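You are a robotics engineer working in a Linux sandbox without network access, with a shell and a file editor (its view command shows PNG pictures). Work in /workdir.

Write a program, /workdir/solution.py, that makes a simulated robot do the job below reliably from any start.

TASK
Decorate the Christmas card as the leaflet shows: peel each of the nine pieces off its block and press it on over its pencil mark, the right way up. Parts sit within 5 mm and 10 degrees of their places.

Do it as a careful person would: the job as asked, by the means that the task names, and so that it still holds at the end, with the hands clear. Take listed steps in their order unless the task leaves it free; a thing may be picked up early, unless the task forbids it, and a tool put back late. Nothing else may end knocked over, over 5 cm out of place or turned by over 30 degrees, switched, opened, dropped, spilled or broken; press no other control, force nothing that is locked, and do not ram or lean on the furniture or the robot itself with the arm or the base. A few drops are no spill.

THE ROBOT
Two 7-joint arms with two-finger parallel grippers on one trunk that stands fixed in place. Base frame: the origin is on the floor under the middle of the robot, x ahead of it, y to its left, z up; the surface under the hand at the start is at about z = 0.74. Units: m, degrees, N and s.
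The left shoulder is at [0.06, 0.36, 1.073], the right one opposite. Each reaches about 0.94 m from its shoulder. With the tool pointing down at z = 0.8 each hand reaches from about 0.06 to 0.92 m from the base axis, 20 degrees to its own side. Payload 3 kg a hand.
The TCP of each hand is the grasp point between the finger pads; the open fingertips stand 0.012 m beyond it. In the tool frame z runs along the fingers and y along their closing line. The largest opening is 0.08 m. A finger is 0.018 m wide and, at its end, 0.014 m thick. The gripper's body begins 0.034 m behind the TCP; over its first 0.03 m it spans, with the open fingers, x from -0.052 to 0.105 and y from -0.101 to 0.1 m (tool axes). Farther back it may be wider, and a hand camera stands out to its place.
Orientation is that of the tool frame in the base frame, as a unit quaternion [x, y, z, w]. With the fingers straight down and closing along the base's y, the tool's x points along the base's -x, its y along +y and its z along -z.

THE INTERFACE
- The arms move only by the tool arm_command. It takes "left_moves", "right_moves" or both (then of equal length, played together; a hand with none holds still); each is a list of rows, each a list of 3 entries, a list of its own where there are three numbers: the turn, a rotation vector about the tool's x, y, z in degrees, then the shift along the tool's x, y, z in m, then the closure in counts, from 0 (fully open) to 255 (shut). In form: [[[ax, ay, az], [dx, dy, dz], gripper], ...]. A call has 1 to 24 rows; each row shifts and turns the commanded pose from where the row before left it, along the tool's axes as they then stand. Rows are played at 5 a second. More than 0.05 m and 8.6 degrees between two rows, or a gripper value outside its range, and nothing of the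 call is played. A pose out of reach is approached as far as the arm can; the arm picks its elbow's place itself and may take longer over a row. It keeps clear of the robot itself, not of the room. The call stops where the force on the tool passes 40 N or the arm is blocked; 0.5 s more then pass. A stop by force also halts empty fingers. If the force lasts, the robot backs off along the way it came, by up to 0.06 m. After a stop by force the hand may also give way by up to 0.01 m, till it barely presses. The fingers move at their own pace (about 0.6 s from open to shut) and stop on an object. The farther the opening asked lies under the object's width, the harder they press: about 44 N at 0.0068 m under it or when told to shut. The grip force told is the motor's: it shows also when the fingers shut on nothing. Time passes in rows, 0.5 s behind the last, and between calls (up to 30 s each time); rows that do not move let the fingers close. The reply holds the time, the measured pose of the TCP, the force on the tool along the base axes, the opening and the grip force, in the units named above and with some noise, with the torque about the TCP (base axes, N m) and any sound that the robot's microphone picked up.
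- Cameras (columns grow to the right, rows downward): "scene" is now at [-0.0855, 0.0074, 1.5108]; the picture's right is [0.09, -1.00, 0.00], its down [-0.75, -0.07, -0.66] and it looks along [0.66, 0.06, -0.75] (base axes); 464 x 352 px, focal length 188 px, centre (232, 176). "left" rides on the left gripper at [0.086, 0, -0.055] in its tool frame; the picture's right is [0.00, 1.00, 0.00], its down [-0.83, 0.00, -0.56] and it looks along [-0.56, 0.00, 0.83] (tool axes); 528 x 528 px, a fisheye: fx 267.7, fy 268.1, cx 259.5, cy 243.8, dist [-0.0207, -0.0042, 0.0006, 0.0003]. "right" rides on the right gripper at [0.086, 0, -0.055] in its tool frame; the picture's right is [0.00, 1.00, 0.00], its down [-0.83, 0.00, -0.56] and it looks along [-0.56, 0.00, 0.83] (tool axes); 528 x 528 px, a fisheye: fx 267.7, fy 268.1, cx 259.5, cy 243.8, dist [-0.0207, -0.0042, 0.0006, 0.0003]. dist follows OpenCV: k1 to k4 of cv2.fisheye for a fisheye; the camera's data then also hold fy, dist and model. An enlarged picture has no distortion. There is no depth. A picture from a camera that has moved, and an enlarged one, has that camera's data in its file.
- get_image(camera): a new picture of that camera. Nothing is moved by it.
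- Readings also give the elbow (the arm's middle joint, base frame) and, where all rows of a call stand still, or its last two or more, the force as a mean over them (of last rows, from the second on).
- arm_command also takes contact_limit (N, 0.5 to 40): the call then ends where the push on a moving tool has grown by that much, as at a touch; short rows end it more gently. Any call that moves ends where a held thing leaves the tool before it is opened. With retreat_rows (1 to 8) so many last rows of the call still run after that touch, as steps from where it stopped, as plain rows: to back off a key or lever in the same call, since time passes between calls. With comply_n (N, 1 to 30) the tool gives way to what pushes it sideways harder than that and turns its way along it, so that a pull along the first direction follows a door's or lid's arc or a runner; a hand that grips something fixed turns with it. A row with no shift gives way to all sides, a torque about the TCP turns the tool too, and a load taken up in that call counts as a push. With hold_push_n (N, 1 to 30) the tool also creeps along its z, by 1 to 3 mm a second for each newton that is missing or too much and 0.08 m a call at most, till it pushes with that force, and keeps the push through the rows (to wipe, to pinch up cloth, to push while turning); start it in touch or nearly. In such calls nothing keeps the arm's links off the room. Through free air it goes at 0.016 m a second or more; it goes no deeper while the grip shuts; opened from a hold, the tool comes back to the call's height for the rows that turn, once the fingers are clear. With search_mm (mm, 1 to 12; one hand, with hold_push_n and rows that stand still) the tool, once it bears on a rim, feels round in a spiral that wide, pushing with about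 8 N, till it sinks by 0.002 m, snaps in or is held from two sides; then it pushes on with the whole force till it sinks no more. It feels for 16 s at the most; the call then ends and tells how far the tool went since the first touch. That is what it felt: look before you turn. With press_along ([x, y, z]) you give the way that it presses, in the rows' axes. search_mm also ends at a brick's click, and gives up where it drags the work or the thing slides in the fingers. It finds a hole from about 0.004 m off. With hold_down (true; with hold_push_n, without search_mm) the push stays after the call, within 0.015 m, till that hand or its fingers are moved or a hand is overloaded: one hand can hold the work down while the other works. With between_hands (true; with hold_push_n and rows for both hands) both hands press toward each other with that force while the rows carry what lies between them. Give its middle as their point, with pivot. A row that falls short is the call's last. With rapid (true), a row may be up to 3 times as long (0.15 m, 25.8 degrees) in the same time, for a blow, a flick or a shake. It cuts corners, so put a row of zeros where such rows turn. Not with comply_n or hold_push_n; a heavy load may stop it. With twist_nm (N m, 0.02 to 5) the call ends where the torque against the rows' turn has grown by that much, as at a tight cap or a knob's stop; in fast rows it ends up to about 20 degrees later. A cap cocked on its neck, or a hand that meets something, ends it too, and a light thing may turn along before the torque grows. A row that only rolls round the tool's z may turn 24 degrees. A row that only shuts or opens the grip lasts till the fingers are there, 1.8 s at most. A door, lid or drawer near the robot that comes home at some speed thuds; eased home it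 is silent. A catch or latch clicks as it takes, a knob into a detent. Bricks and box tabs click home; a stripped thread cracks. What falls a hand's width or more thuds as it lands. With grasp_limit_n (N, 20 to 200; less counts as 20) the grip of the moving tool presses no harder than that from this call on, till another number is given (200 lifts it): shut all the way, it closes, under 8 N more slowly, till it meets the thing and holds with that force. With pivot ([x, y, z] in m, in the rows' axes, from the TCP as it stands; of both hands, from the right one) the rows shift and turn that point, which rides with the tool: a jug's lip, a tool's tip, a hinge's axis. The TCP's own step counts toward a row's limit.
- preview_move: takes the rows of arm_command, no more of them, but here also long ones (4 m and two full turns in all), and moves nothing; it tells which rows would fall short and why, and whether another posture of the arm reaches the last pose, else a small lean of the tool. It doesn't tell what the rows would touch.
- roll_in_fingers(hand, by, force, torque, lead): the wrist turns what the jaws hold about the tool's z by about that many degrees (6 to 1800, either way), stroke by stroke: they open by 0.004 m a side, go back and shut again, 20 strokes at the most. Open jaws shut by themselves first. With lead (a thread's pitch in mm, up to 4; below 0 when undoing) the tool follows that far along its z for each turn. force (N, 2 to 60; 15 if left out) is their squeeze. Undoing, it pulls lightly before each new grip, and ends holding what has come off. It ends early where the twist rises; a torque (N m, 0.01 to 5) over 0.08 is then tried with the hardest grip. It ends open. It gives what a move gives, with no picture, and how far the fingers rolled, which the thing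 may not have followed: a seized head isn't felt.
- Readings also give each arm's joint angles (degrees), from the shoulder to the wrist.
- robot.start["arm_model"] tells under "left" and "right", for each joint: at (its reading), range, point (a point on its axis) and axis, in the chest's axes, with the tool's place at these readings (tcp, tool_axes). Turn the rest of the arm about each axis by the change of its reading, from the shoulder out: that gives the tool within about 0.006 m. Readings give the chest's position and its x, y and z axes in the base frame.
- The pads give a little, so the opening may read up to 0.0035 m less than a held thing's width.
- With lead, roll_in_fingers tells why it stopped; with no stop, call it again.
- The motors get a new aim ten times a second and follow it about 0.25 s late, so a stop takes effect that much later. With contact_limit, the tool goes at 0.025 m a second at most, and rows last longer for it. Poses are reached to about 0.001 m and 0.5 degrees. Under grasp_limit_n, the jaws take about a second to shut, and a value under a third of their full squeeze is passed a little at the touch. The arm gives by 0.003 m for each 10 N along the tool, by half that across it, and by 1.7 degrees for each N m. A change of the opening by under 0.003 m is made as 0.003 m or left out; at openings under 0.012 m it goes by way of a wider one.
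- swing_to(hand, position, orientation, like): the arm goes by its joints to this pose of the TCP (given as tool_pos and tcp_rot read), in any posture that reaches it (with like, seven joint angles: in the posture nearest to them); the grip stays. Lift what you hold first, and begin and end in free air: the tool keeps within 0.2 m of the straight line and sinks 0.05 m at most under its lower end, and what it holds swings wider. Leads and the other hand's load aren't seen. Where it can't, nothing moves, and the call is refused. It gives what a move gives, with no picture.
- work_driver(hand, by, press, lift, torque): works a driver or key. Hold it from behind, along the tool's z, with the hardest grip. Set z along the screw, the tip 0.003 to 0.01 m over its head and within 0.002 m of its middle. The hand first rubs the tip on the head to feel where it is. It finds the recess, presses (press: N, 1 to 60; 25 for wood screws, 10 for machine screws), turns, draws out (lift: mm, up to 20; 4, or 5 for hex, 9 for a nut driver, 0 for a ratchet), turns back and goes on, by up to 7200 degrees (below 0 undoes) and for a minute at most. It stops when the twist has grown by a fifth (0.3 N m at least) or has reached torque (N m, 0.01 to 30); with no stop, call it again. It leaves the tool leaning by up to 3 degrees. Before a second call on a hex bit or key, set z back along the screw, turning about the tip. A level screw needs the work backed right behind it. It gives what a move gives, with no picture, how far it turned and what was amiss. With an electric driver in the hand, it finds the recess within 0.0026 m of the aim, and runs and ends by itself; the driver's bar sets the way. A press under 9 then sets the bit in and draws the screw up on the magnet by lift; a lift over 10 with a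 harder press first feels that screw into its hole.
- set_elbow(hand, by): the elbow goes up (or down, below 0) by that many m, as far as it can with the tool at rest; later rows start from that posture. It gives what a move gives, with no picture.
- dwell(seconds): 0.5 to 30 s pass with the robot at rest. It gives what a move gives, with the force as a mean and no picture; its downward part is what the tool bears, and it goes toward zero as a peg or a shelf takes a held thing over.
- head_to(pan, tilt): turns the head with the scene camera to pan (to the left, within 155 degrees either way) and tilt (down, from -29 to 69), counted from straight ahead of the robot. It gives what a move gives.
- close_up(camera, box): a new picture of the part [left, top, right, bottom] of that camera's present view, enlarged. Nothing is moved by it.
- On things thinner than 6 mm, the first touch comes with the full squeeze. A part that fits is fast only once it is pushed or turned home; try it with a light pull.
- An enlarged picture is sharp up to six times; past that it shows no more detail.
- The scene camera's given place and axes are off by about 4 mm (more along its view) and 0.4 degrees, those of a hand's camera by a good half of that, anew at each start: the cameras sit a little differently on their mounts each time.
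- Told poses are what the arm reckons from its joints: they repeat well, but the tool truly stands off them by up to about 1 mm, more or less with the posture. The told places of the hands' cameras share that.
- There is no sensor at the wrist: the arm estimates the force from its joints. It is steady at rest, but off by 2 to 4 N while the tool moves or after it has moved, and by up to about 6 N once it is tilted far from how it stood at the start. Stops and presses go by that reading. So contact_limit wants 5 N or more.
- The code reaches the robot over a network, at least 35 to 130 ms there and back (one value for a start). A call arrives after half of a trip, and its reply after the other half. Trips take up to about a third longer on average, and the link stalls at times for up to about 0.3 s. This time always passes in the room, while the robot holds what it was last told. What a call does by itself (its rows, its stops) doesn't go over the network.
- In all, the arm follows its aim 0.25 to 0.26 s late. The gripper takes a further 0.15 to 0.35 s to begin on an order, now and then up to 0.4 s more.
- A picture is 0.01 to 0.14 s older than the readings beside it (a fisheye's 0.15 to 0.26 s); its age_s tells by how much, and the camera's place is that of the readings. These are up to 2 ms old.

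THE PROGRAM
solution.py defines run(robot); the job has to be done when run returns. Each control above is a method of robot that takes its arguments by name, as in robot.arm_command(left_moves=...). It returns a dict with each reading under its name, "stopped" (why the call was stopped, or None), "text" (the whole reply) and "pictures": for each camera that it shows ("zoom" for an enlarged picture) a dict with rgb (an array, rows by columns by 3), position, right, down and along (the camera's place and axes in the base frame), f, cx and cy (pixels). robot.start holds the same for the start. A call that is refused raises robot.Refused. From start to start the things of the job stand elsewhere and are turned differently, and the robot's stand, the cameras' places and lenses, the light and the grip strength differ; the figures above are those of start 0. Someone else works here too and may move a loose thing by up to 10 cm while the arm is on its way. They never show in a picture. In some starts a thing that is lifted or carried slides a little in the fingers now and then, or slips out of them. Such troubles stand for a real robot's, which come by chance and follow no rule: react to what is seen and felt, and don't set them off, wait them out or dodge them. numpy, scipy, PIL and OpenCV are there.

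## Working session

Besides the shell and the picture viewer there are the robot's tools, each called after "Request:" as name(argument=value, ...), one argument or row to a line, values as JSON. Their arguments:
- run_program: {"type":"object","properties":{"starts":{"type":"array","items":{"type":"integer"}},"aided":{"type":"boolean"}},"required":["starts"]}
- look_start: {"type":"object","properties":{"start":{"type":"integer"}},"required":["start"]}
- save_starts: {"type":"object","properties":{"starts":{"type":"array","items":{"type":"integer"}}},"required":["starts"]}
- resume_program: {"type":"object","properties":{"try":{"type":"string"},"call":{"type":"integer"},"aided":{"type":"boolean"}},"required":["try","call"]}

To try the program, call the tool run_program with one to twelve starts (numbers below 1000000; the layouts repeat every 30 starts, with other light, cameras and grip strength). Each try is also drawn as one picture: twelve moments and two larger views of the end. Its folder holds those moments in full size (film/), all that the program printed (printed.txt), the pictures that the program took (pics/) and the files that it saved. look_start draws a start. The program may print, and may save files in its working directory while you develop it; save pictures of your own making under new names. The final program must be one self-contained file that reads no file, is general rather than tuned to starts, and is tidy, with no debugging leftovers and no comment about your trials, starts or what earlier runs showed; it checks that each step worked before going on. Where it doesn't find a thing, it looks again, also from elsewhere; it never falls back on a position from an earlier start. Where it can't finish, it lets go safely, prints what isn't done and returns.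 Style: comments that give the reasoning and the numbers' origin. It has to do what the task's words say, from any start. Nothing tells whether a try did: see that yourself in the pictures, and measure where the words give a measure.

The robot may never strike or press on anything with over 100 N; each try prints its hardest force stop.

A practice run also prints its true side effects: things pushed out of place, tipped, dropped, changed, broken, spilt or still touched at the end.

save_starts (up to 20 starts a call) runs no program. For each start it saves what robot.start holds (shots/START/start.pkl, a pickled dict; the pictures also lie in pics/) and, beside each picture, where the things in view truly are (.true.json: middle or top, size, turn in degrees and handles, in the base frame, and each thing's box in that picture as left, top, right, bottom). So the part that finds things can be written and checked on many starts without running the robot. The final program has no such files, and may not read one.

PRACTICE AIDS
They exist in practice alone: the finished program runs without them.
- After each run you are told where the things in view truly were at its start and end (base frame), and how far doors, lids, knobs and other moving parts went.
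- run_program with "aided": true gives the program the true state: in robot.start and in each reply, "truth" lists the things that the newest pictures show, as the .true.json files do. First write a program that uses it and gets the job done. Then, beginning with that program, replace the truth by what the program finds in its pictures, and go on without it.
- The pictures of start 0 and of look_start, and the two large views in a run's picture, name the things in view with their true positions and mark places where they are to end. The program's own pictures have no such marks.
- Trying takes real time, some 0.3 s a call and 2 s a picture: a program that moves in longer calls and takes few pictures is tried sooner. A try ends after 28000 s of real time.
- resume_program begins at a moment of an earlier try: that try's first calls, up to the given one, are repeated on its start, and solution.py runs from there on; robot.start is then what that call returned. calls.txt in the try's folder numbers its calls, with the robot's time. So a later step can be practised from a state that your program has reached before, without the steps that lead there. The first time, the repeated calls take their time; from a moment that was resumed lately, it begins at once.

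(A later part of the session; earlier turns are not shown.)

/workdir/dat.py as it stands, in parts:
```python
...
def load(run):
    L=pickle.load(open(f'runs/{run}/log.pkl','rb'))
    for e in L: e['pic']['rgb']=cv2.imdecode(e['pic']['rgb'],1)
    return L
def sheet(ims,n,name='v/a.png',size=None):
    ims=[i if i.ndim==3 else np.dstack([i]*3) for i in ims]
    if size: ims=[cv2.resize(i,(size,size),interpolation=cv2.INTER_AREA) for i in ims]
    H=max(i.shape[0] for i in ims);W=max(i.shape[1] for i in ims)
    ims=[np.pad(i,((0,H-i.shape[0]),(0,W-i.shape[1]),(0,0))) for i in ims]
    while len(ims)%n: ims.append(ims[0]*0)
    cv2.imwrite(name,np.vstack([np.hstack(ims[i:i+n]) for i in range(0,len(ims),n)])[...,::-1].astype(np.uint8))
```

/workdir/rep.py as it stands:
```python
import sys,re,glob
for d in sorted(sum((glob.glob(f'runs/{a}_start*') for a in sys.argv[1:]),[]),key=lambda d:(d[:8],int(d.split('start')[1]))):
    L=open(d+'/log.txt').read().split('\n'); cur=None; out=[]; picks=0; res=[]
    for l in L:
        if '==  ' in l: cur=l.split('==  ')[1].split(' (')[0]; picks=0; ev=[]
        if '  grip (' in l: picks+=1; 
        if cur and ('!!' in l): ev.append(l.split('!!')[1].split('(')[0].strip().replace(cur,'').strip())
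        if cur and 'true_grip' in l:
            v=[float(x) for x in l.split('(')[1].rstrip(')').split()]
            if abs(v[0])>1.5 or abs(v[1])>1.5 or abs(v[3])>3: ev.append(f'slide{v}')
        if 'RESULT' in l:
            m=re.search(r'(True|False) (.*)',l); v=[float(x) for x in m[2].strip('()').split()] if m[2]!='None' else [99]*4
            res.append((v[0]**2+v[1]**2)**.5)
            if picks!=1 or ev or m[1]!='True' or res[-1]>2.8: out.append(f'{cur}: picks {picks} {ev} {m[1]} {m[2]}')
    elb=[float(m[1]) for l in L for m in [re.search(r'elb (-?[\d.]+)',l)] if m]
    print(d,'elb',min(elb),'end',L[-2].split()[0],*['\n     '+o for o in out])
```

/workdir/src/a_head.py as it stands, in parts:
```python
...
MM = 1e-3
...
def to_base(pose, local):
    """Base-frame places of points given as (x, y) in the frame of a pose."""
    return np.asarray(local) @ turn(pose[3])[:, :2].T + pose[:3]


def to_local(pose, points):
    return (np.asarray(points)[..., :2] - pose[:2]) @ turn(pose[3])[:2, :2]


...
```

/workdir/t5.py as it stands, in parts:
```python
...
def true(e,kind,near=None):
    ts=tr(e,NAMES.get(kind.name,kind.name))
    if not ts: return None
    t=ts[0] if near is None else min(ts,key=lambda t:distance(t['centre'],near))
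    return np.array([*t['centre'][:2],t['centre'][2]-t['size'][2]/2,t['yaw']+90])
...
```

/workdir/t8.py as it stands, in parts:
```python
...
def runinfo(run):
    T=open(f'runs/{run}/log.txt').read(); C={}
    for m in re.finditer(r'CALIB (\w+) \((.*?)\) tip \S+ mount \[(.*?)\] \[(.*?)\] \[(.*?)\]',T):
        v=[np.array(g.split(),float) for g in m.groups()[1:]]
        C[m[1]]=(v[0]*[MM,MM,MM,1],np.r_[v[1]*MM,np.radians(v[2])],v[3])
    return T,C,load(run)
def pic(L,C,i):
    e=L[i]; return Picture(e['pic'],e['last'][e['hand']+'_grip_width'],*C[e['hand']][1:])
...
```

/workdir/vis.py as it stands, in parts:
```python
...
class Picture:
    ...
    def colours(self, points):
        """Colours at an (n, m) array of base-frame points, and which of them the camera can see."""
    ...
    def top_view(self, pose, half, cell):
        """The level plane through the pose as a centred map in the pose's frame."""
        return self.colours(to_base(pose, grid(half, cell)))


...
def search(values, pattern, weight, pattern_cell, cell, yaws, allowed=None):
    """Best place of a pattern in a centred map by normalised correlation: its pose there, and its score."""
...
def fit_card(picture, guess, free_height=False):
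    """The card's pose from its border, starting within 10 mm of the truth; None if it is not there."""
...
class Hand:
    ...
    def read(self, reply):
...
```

```bash
cd /workdir; python rep.py 030; python err.py 030
```

```text
runs/030_start15 elb -0.42 end 212.8
runs/030_start16 elb -0.43 end 240.7 
     large pine cone: picks 1 ['slide[-0.6, -0.1, 0.0, 9.2]'] True (0.3 0.5 0.0 0.4) 
     ribbon bow: picks 8 ['MISSED carry', 'MISSED pick', 'MISSED pick', 'MISSED pick', 'MISSED pick', 'MISSED pick', 'MISSED pick', 'MISSED pick'] False (-25.2 65.3 -11.0 0.5)
runs/030_start17 elb -0.37 end 224.9
runs/030_start18 elb -0.43 end 220.1 
     large pine cone: picks 2 ['MISSED carry'] True (-1.0 2.4 0.0 1.4)
runs/030_start19 elb -0.31 end 215.7 
     holly garland: picks 1 ['slide[-1.7, 1.5, 0.0, 0.2]'] True (-0.2 1.2 0.0 0.1) 
     large pine cone: picks 1 ['slide[0.8, -1.3, 0.0, 9.8]'] True (-1.0 3.3 0.0 0.3)
runs/030_start20 elb -0.43 end 208.7
runs/030_start21 elb -0.38 end 218.8 
     fir twig: picks 1 ['slide[2.3, -1.0, 0.0, 0.2]'] True (1.7 0.7 0.0 2.0) 
     gold jewel: picks 2 ['MISSED carry'] True (2.1 -1.8 0.0 0.0)
runs/030_start22 elb -0.38 end 238.9 
     fir twig: picks 3 ['MISSED carry', 'MISSED carry'] True (1.7 0.5 0.0 2.0)
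runs/030_start23 elb -0.35 end 213.6 
     fir twig: picks 1 [] True (3.2 1.2 0.0 1.9) 
     holly garland: picks 1 ['slide[-1.8, 1.3, 0.0, -0.3]'] True (0.0 -0.6 0.0 0.2)
runs/030_start24 elb -0.42 end 219.3 
     greeting strip: picks 1 ['slide[1.7, -0.3, 0.0, 0.1]'] True (-0.4 0.3 0.0 -0.4) 
     ribbon bow: picks 1 ['slide[1.6, -0.2, 0.0, -2.9]'] True (-0.1 -0.4 0.0 -3.0)
runs/030_start25 elb -0.4 end 224.3 
     fir twig: picks 1 ['slide[2.7, 0.6, 0.0, -0.1]'] True (2.8 1.3 0.0 2.3)
runs/030_start26 elb -0.43 end 210.0
fir twig         12 meas-true mean [-0.1 -0.1  0.1] sd [0.5 0.6 0.3] | true mean [1.7 1.  2. ] sd [0.9 0.6 0. ] max 4.1 2.0
holly garland    12 meas-true mean [-0.   0.   0.1] sd [0.5 0.5 0.3] | true mean [ 0.3  0.2 -0.2] sd [0.6 0.9 0.4] max 2.2 1.0
large pine cone  12 meas-true mean [-0.1  0.2  0.1] sd [0.4 0.5 0.4] | true mean [0.2 0.7 0. ] sd [0.6 1.2 1.4] max 3.2 4.0
small pine cone  12 meas-true mean [0.  0.  0.7] sd [0.4 0.4 0.5] | true mean [ 0.5 -1.6 -0.7] sd [0.5 0.8 0.5] max 3.2 1.0
greeting strip   12 meas-true mean [-0.3  0.  -0.1] sd [0.5 0.5 0.4] | true mean [ 0.5  0.1 -0.2] sd [0.5 0.9 0.6] max 1.4 1.0
ribbon bow       11 meas-true mean [ 0.5 -0.1 -0.3] sd [0.5 0.4 0.5] | true mean [-0.4 -0.3 -0.5] sd [0.6 0.6 1.6] max 1.4 3.0
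red jewel        24 meas-true mean [ 0.2  0.1 -0.2] sd [0.6 0.8 0.6] | true mean [-0.2 -0.7  0.2] sd [1.  0.8 0.6] max 2.2 1.0
gold jewel       12 meas-true mean [0.  0.1 1. ] sd [0.6 0.4 3.9] | true mean [ 0.2 -0.8 -1. ] sd [1.2 1.3 3.9] max 3.6 14.0
[0.5 0.  0.8 0. ]
```

```bash
cd /workdir; sed -n '/==  ribbon bow/,/RESULT ribbon/p' runs/030_start16/log.txt | cut -c1-230 | head -40; python - <<'E'
from t8 import *
T,C,L=runinfo('030_start16')
ims=[L[i]['pic']['rgb'] for i in (33,34,35)]
print([t for t in L[33]['truth'] if 'bow' in t['name']])
print([t for t in L[35]['truth'] if 'bow' in t['name']])
sheet(ims,3)
E
```

```text
 146.7 ==  ribbon bow (-99.2 179.9 -2.0 -10.3) (-37.8 35.6 0.0 0.0)
 149.5    play l 7 (-39.3 179.4 62.5 -0.4) err (-0.1 -0.2 -0.5 -0.1) F [1.9, -0.3, 3.0] w 80.1 {'grasp_limit_n': 200}  elb -0.39 
 149.5   find ribbon bow #32 10 15 -> (-98.6 182.0 -2.0 -10.3) 0.97 0.03s TRUE (-99.4 181.4 -0.5 -10.2) tilt 0
 149.5  grip (3.0 0.0 5.0 -0.0) open 54.0 width 40.0
 150.8    play l 3 (-95.7 181.6 16.2 -10.1) err (0.0 0.2 0.2 0.2) F [0.9, -0.6, 2.3] w 54.1 {'grasp_limit_n': 200}  elb -0.39 
 151.9    play l 3 (-95.9 181.4 3.0 -10.1) err (-0.2 0.0 0.0 0.2) F [1.5, 0.6, 2.4] w 54.1 {'contact_limit': 8}  elb -0.39 
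 153.2    play l 1 (-95.1 181.5 3.0 -10.7) err (0.8 0.1 0.0 -0.6) F [1.0, -0.3, 1.4] w 39.0 {'grasp_limit_n': 20}  elb -0.39 
 155.8    play l 11 (-33.7 36.0 21.3 0.2) err (1.1 0.4 0.3 0.2) F [0.2, 0.0, 3.4] w 33.3  STOP stopped in row 11 (left hand): the held thing left the tool; the commanded pose is now the elb -0.39 
 155.8 !! MISSED carry ribbon bow (-60.6 91.7 -2.0 -10.3)
 157.5    play l 3 (-1.1 91.4 63.3 -0.4) err (-0.6 -0.1 0.2 -0.1) F [0.8, 0.3, 2.1] w 80.1 {'grasp_limit_n': 200}  elb -0.39 
 157.5   find ribbon bow #33 10 15 -> (-64.3 101.0 -2.0 0.4) 0.87 0.03s TRUE (-64.7 101.2 -9.5 -4.2) tilt 23
 157.5  grip (3.0 0.0 5.0 0.0) open 44.0 width 40.0
 158.7    play l 3 (-61.5 101.4 14.9 0.7) err (-0.2 0.4 -1.1 0.2) F [1.6, 0.2, 1.5] w 43.9 {'grasp_limit_n': 200}  elb -0.39 
 160.4    play l 5 (-61.1 101.0 -0.1 0.7) err (0.2 -0.0 5.9 0.2) F [1.6, 0.7, 4.7] w 43.9 {'contact_limit': 8} STOP stopped in row 5 (left hand): the force on the tool changed by as much as was asked; the c elb -0.39 
 160.4 !! MISSED pick ribbon bow (-64.3 101.0 -11.0 0.4)
 161.8    play l 4 (-3.9 99.8 63.0 -0.5) err (0.4 -1.0 -0.0 -0.2) F [-0.7, -1.3, 2.1] w 79.8 {'grasp_limit_n': 200}  elb -0.39 
 161.8   find ribbon bow #34 10 15 -> (-63.1 100.7 -11.0 0.3) 0.89 0.03s TRUE (-64.7 101.2 -9.5 -4.2) tilt 23
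 161.8  grip (3.0 0.0 5.0 0.0) open 44.0 width 40.0
 163.1    play l 3 (-60.3 101.4 15.2 0.1) err (-0.2 0.7 -0.8 -0.2) F [1.0, 0.1, 2.4] w 43.9 {'grasp_limit_n': 200}  elb -0.39 
 164.8    play l 5 (-59.5 100.1 -0.2 0.1) err (0.6 -0.6 5.8 -0.2) F [-0.7, -0.8, 4.7] w 43.7 {'contact_limit': 8} STOP stopped in row 5 (left hand): the force on the tool changed by as much as was asked; the c elb -0.39 
 164.8 !! MISSED pick ribbon bow (-63.1 100.7 -11.0 0.3)
 166.2    play l 4 (-4.2 100.6 62.1 0.1) err (-1.1 0.1 -1.0 0.3) F [0.6, -1.0, 1.8] w 79.8 {'grasp_limit_n': 200}  elb -0.39 
 166.2   find ribbon bow #35 10 15 -> (-62.7 100.7 -11.0 -0.3) 0.89 0.03s TRUE (-64.7 101.2 -9.5 -4.2) tilt 23
 166.2  grip (3.0 0.0 5.0 -0.0) open 44.0 width 40.0
 167.5    play l 3 (-59.0 100.5 16.9 -0.4) err (0.7 -0.2 0.9 -0.1) F [2.7, 0.4, 3.1] w 43.9 {'grasp_limit_n': 200}  elb -0.39 
 169.2    play l 5 (-59.4 100.6 0.0 -0.4) err (0.3 -0.1 6.0 -0.1) F [1.4, 0.6, 3.0] w 43.7 {'contact_limit': 8} STOP stopped in row 5 (left hand): the force on the tool changed by as much as was asked; the c elb -0.39 
 169.2 !! MISSED pick ribbon bow (-62.7 100.7 -11.0 -0.3)
 170.5    play l 4 (-2.9 100.4 62.6 -0.4) err (-0.2 -0.1 -0.4 -0.1) F [-0.3, 1.2, 1.9] w 79.8 {'grasp_limit_n': 200}  elb -0.39 
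 170.5   find ribbon bow #36 10 15 -> (-63.1 100.8 -11.0 0.2) 0.9 0.03s TRUE (-64.7 101.2 -9.5 -4.2) tilt 23
 170.5  grip (3.0 0.0 5.0 -0.0) open 44.0 width 40.0
 171.8    play l 3 (-60.4 100.3 15.3 0.2) err (-0.3 -0.5 -0.7 -0.0) F [0.3, 0.2, 3.9] w 43.9 {'grasp_limit_n': 200}  elb -0.39 
 173.7    play l 5 (-59.2 101.0 -2.0 0.7) err (0.9 0.2 4.0 0.4) F [0.0, 1.0, 1.9] w 43.9 {'contact_limit': 8} STOP stopped in row 5 (left hand): the force on the tool changed by as much as was asked; the c elb -0.39 
 173.7 !! MISSED pick ribbon bow (-63.1 100.8 -11.0 0.2)
 175.1    play l 4 (-4.2 100.0 62.6 -0.4) err (-1.1 -0.6 -0.4 -0.1) F [-1.0, 1.6, 2.4] w 79.8 {'grasp_limit_n': 200}  elb -0.39 
 175.1   find ribbon bow #37 10 15 -> (-62.8 100.7 -11.0 0.2) 0.9 0.03s TRUE (-64.7 101.2 -9.5 -4.2) tilt 23
 175.1  grip (3.0 0.0 5.0 0.0) open 44.0 width 40.0
 176.3    play l 3 (-59.4 101.4 16.1 0.2) err (0.4 0.7 0.1 0.0) F [3.5, 0.1, 2.1] w 43.9 {'grasp_limit_n': 200}  elb -0.39 
 178.0    play l 5 (-60.3 100.4 -0.2 0.2) err (-0.5 -0.3 5.8 0.0) F [0.7, -1.2, 4.8] w 43.7 {'contact_limit': 8} STOP stopped in row 5 (left hand): the force on the tool changed by as much as was asked; the c elb -0.39 
 178.0 !! MISSED pick ribbon bow (-62.8 100.7 -11.0 0.2)
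 179.4    play l 4 (-2.0 99.9 62.8 -0.4) err (0.8 -0.6 -0.2 -0.1) F [-0.9, -0.4, 0.9] w 79.8 {'grasp_limit_n': 200}  elb -0.39 
[{'name': 'wired ribbon bow', 'centre': [0.545, 0.16, 0.762], 'size': [0.04, 0.028, 0.01], 'yaw': -94.0, 'tilt': 23, 'foot_top_z': [0.75, 0.775]}]
[{'name': 'wired ribbon bow', 'centre': [0.545, 0.16, 0.762], 'size': [0.04, 0.028, 0.01], 'yaw': -94.0, 'tilt': 23, 'foot_top_z': [0.75, 0.775]}]
```

View /workdir/v/a.png

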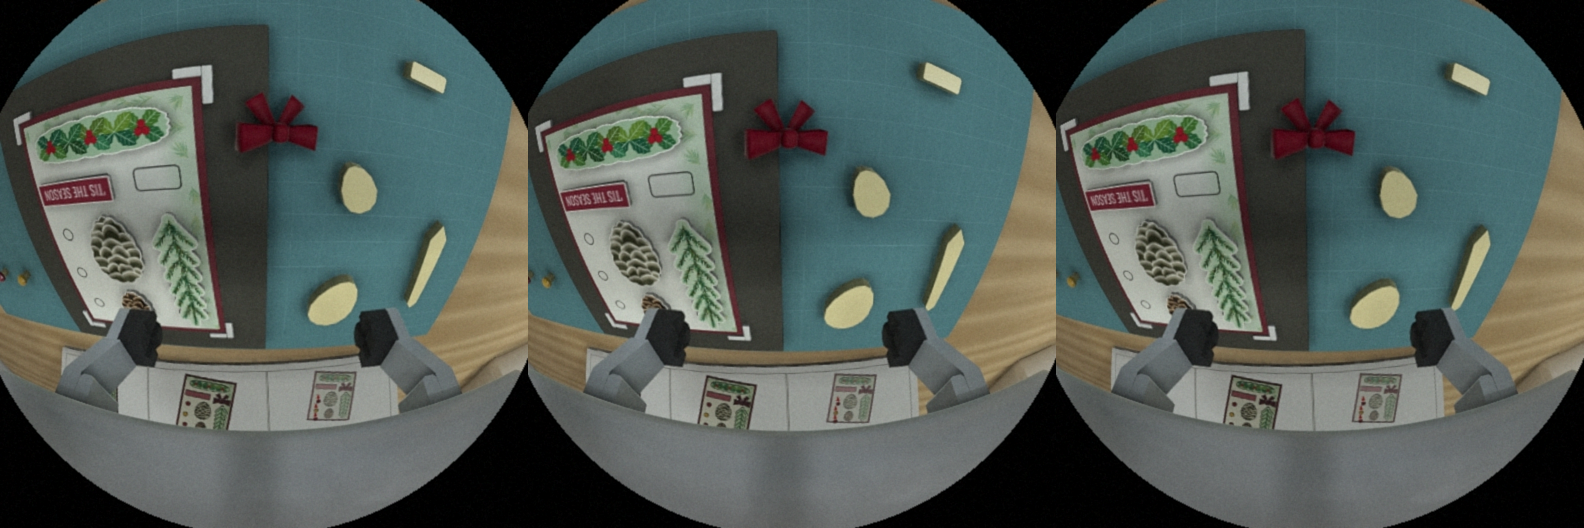

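```bash
cd /workdir; python - <<'E'
import pickle,glob,json,numpy as np
s=pickle.load(open(sorted(glob.glob('shots/*/start.pkl'))[0],'rb'))
for h in ('left','right'):
    m=s['arm_model'][h]; 
    js=m['joints'] if 'joints' in m else m
    print(h,[(j['at'],j['range']) for j in js] if isinstance(js,list) else js.keys())
out=[]
for d in sorted(glob.glob('shots/*')):
    T={}
    for f in glob.glob(d+'/**/*.true.json',recursive=True):
        t=json.load(open(f)); t=t if isinstance(t,list) else t.get('things',t)
        for x in t: T[x['name']]=x
    if 'leaflet' in T and 'card blank' in T:
        l,c=T['leaflet'],T['card blank']; a=np.radians(l['yaw']); R=np.array([[np.cos(a),-np.sin(a)],[np.sin(a),np.cos(a)]])
        cor=np.array([[i,j] for i in(-.5,.5) for j in(-.5,.5)])*l['size'][:2]@R.T+l['centre'][:2]-np.array(c['centre'][:2])
        out.append(cor[np.argmin(cor[:,0])].round(3))
print(l); print(sorted(map(tuple,out))[:5])
print(T['teal project board'],T['card blank'],T['gold jewel'])
E
python - <<'E'
from t8 import *
T,C,L=runinfo('030_start16')
p=pic(L,C,33); card=C['left'][0]
ims=[]
for i in (33,2,5):
    p=pic(L,C,i)
    rgb,seen=p.top_view(card,(0.125,0.105),0.3*MM); ims.append(np.clip(rgb*1.3,0,255)[::-1,::-1])
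sheet(ims,3)
E
```

```text
left dict_keys(['at', 'range', 'point', 'axis', 'slides', 'tcp', 'tool_axes'])
right dict_keys(['at', 'range', 'point', 'axis', 'slides', 'tcp', 'tool_axes'])
{'name': 'leaflet', 'centre': [0.904, 0.024, 0.873], 'size': [0.42, 0.193, 0.265], 'yaw': -78.0, 'tilt': 0, 'foot_top_z': [0.74, 1.005], 'box': [51, 248, 317, 414]}
[(np.float64(0.146), np.float64(-0.228)), (np.float64(0.149), np.float64(-0.18)), (np.float64(0.15), np.float64(-0.204)), (np.float64(0.15), np.float64(-0.183)), (np.float64(0.152), np.float64(-0.1))]
{'name': 'teal project board', 'centre': [0.6, 0.01, 0.751], 'size': [0.54, 0.28, 0.022], 'yaw': -90.0, 'tilt': 0, 'foot_top_z': [0.74, 0.762], 'box': [-30, 29, 385, 240]} {'name': 'card blank', 'centre': [0.61, 0.01, 0.76], 'size': [0.127, 0.178, 0.002], 'yaw': -90.0, 'tilt': 0, 'foot_top_z': [0.759, 0.761], 'box': [59, 71, 195, 221]} {'name': 'gold jewel', 'centre': [0.655, -0.13, 0.762], 'size': [0.012, 0.012, 0.006], 'yaw': -90.0, 'tilt': 0, 'foot_top_z': [0.759, 0.765], 'box': [55, 191, 62, 200]}
```

View /workdir/v/a.png

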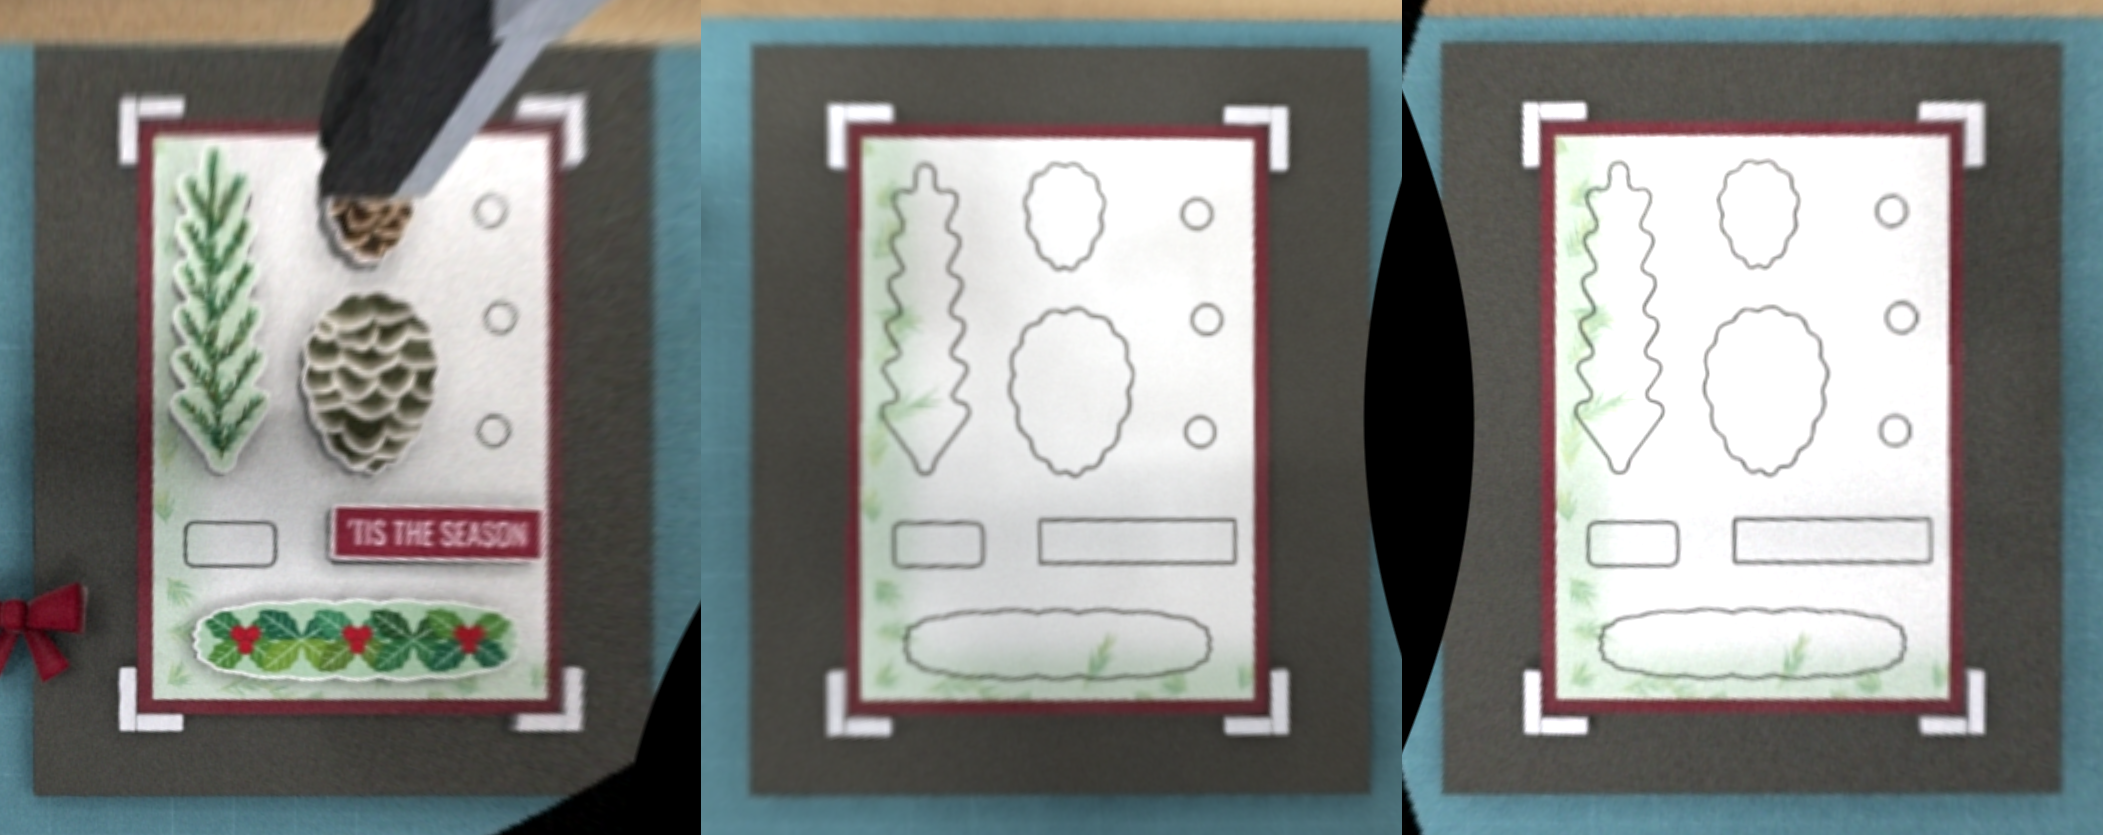

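```bash
cd /workdir; python - <<'E'
import pickle,glob,json,numpy as np
s=pickle.load(open(sorted(glob.glob('shots/*/start.pkl'))[0],'rb'))
for h in ('left','right'):
    m=s['arm_model'][h]; print(h,m['at'],m['range'])
from t8 import *
# wrist reading against hand yaw
R={'left':[],'right':[]}
for run in glob.glob('runs/030_start*'):
    for e in load(run[5:]):
        h=e['hand']; l=e['last']; ro=Rotation.from_quat(l[h+'_tcp_rot']).as_matrix(); a=-ro[:,0]
        R[h].append((np.degrees(np.arctan2(a[1],a[0])),l[h+'_joint angles'][6]))
for h in R:
    r=np.array(R[h]); 
    for y in (-90,-45,0,45,90):
        k=np.abs(r[:,0]-y)<4
        if k.any(): print(h,y,r[k,1].min(),r[k,1].max())
for run in ('030_start16','030_start17','030_start19'):
  T,C,L=runinfo(run)
  for i,h in ((0,'right'),(2,'right'),(3,'left'),(5,'left')):
    p=pic(L,C,i); card=fit_card(p,C[h][0]); o=[]
    for n in ([1,0],[-1,0],[0,1],[0,-1]):
        n=np.array(n); d=np.arange(-12,12,0.1)*MM+(114*MM if n[0] else 93.5*MM); a=np.linspace(-0.04,0.04,20)
        rgb,seen=p.colours(to_base(card+[0,0,-2*MM,0],a[:,None,None]*n[::-1]+d[None,:,None]*n))
        g=np.gradient(ndimage.gaussian_filter1d(np.log(rgb[...,2].mean(0)),4)); o.append(round(d[np.argmax(g)]/MM,1) if seen.mean()>.8 else None)
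    print(run,i,o,to_local(card,p.origin)*1e3)
E
```

```text
left [6.87, 0.65, 3.5, 123.94, -0.06, 55.41, 10.42] [[-164.0, 164.0], [-99.0, 99.0], [-164.0, 164.0], [6.0, 174.0], [-164.0, 164.0], [-33.0, 179.0], [-209.0, 119.0]]
right [8.34, -13.37, 7.14, 142.59, 2.12, 50.68, 14.03] [[-164.0, 164.0], [-99.0, 99.0], [-164.0, 164.0], [6.0, 174.0], [-164.0, 164.0], [-33.0, 179.0], [-209.0, 119.0]]
left -90 -70.3 -30.5
left -45 -7.3 8.4
left 0 7.8 44.9
right 0 11.4 56.8
right 45 -3.3 15.0
right 90 -71.1 -20.0
030_start16 0 [np.float64(114.0), None, np.float64(94.1), np.float64(94.2)] [-44.   -3.2]
030_start16 2 [np.float64(113.2), np.float64(114.0), np.float64(93.2), None] [ -1.5 -36.7]
030_start16 3 [np.float64(114.0), None, np.float64(93.7), np.float64(94.9)] [-35.8  -1.6]
030_start16 5 [np.float64(113.9), np.float64(114.4), None, np.float64(94.1)] [-3.4 27.7]
030_start17 0 [np.float64(114.0), None, np.float64(94.4), np.float64(94.2)] [-44.6  -1.9]
030_start17 2 [np.float64(114.0), np.float64(114.3), np.float64(94.1), None] [  1.1 -36.6]
030_start17 3 [np.float64(113.9), None, np.float64(94.0), np.float64(94.7)] [-38.4   0.4]
030_start17 5 [np.float64(113.8), np.float64(114.2), None, np.float64(94.1)] [-1.2 29.6]
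030_start19 0 [np.float64(113.5), None, np.float64(94.2), np.float64(94.0)] [-39.1   4.1]
030_start19 2 [np.float64(113.8), np.float64(114.0), np.float64(93.7), None] [  1.4 -32.6]
030_start19 3 [np.float64(113.8), None, np.float64(94.2), np.float64(94.4)] [-34.1   0.9]
030_start19 5 [np.float64(113.8), np.float64(114.2), None, np.float64(93.8)] [-3.9 30.6]<stdin>:24: RuntimeWarning: divide by zero encountered in log
numpy/lib/_function_base_impl.py:1305: RuntimeWarning: invalid value encountered in subtract
  out[tuple(slice1)] = (f[tuple(slice4)] - f[tuple(slice2)]) / (2. * ax_dx)
numpy/lib/_function_base_impl.py:1334: RuntimeWarning: invalid value encountered in scalar subtract
  out[tuple(slice1)] = (f[tuple(slice2)] - f[tuple(slice3)]) / dx_n
```

```bash
cd /workdir; cat > inhand.py <<'E'
import sys,re,glob,numpy as np
np.set_printoptions(precision=1,suppress=True,linewidth=200)
D={}
for d in sum((glob.glob(f'runs/{a}_start*') for a in sys.argv[1:]),[]):
    L=open(d+'/log.txt').read().split('\n'); off=None
    for i,l in enumerate(L):
        m=re.search(r'find (.*) #\d+ (\d+) \d+ -> \((.*?)\) (\S+) \S+ TRUE \((.*?)\) tilt (\d+)',l)
        if not m: continue
        e=np.array(m[3].split(),float); t=np.array(m[5].split(),float)
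        if m[2]=='10': off=t-e
        if m[2]=='12':
            p=[x for x in L[i-3:i] if 'play' in x][-1]; h=np.array(re.search(r'\((.*?)\)',p)[1].split(),float)
            D.setdefault(m[1],[]).append([*(e-t+off)[[0,1,3]],e[2]-h[2]+0.5,t[2]-off[2]-h[2]+.5,float(m[6]),float(m[4])*100])
for k,v in D.items():
    v=np.array(v); print(f'{k:16}',len(v),'ex ey eyaw dz truedz tilt score',np.median(v,0),v.std(0),'min score',v[:,-1].min(),'maxtilt',v[:,-2].max())
E
python inhand.py 029 030
```

```text
fir twig         20 ex ey eyaw dz truedz tilt score [-1.2 -0.3 -0.1  0.9 -0.2  0.  96. ] [0.5 5.2 1.5 0.5 1.1 1.4 0.8] min score 94.0 maxtilt 6.0
holly garland    20 ex ey eyaw dz truedz tilt score [-0.  -0.8  0.2  0.3 -0.1  0.  96. ] [0.4 0.5 0.4 0.7 0.6 2.4 0.6] min score 94.0 maxtilt 11.0
large pine cone  20 ex ey eyaw dz truedz tilt score [-0.2  0.3 -0.2 -0.  -0.   0.  99. ] [ 3.6  6.   5.7  0.6  1.9  7.2 17.1] min score 20.0 maxtilt 26.0
small pine cone  20 ex ey eyaw dz truedz tilt score [-0.5  0.   0.3  0.5  0.2  0.  98. ] [0.7 3.9 2.6 0.4 1.  0.4 0.6] min score 96.0 maxtilt 1.0
greeting strip   20 ex ey eyaw dz truedz tilt score [-0.4  0.1 -0.2  0.4  0.1  1.  95. ] [0.5 0.6 0.4 0.7 0.7 1.1 1.4] min score 91.0 maxtilt 5.0
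ribbon bow       23 ex ey eyaw dz truedz tilt score [-0.5  0.4  0.9 -4.5 -4.5  0.  73. ] [0.7 0.6 1.4 0.  0.6 0.6 3.6] min score 69.0 maxtilt 2.0
```

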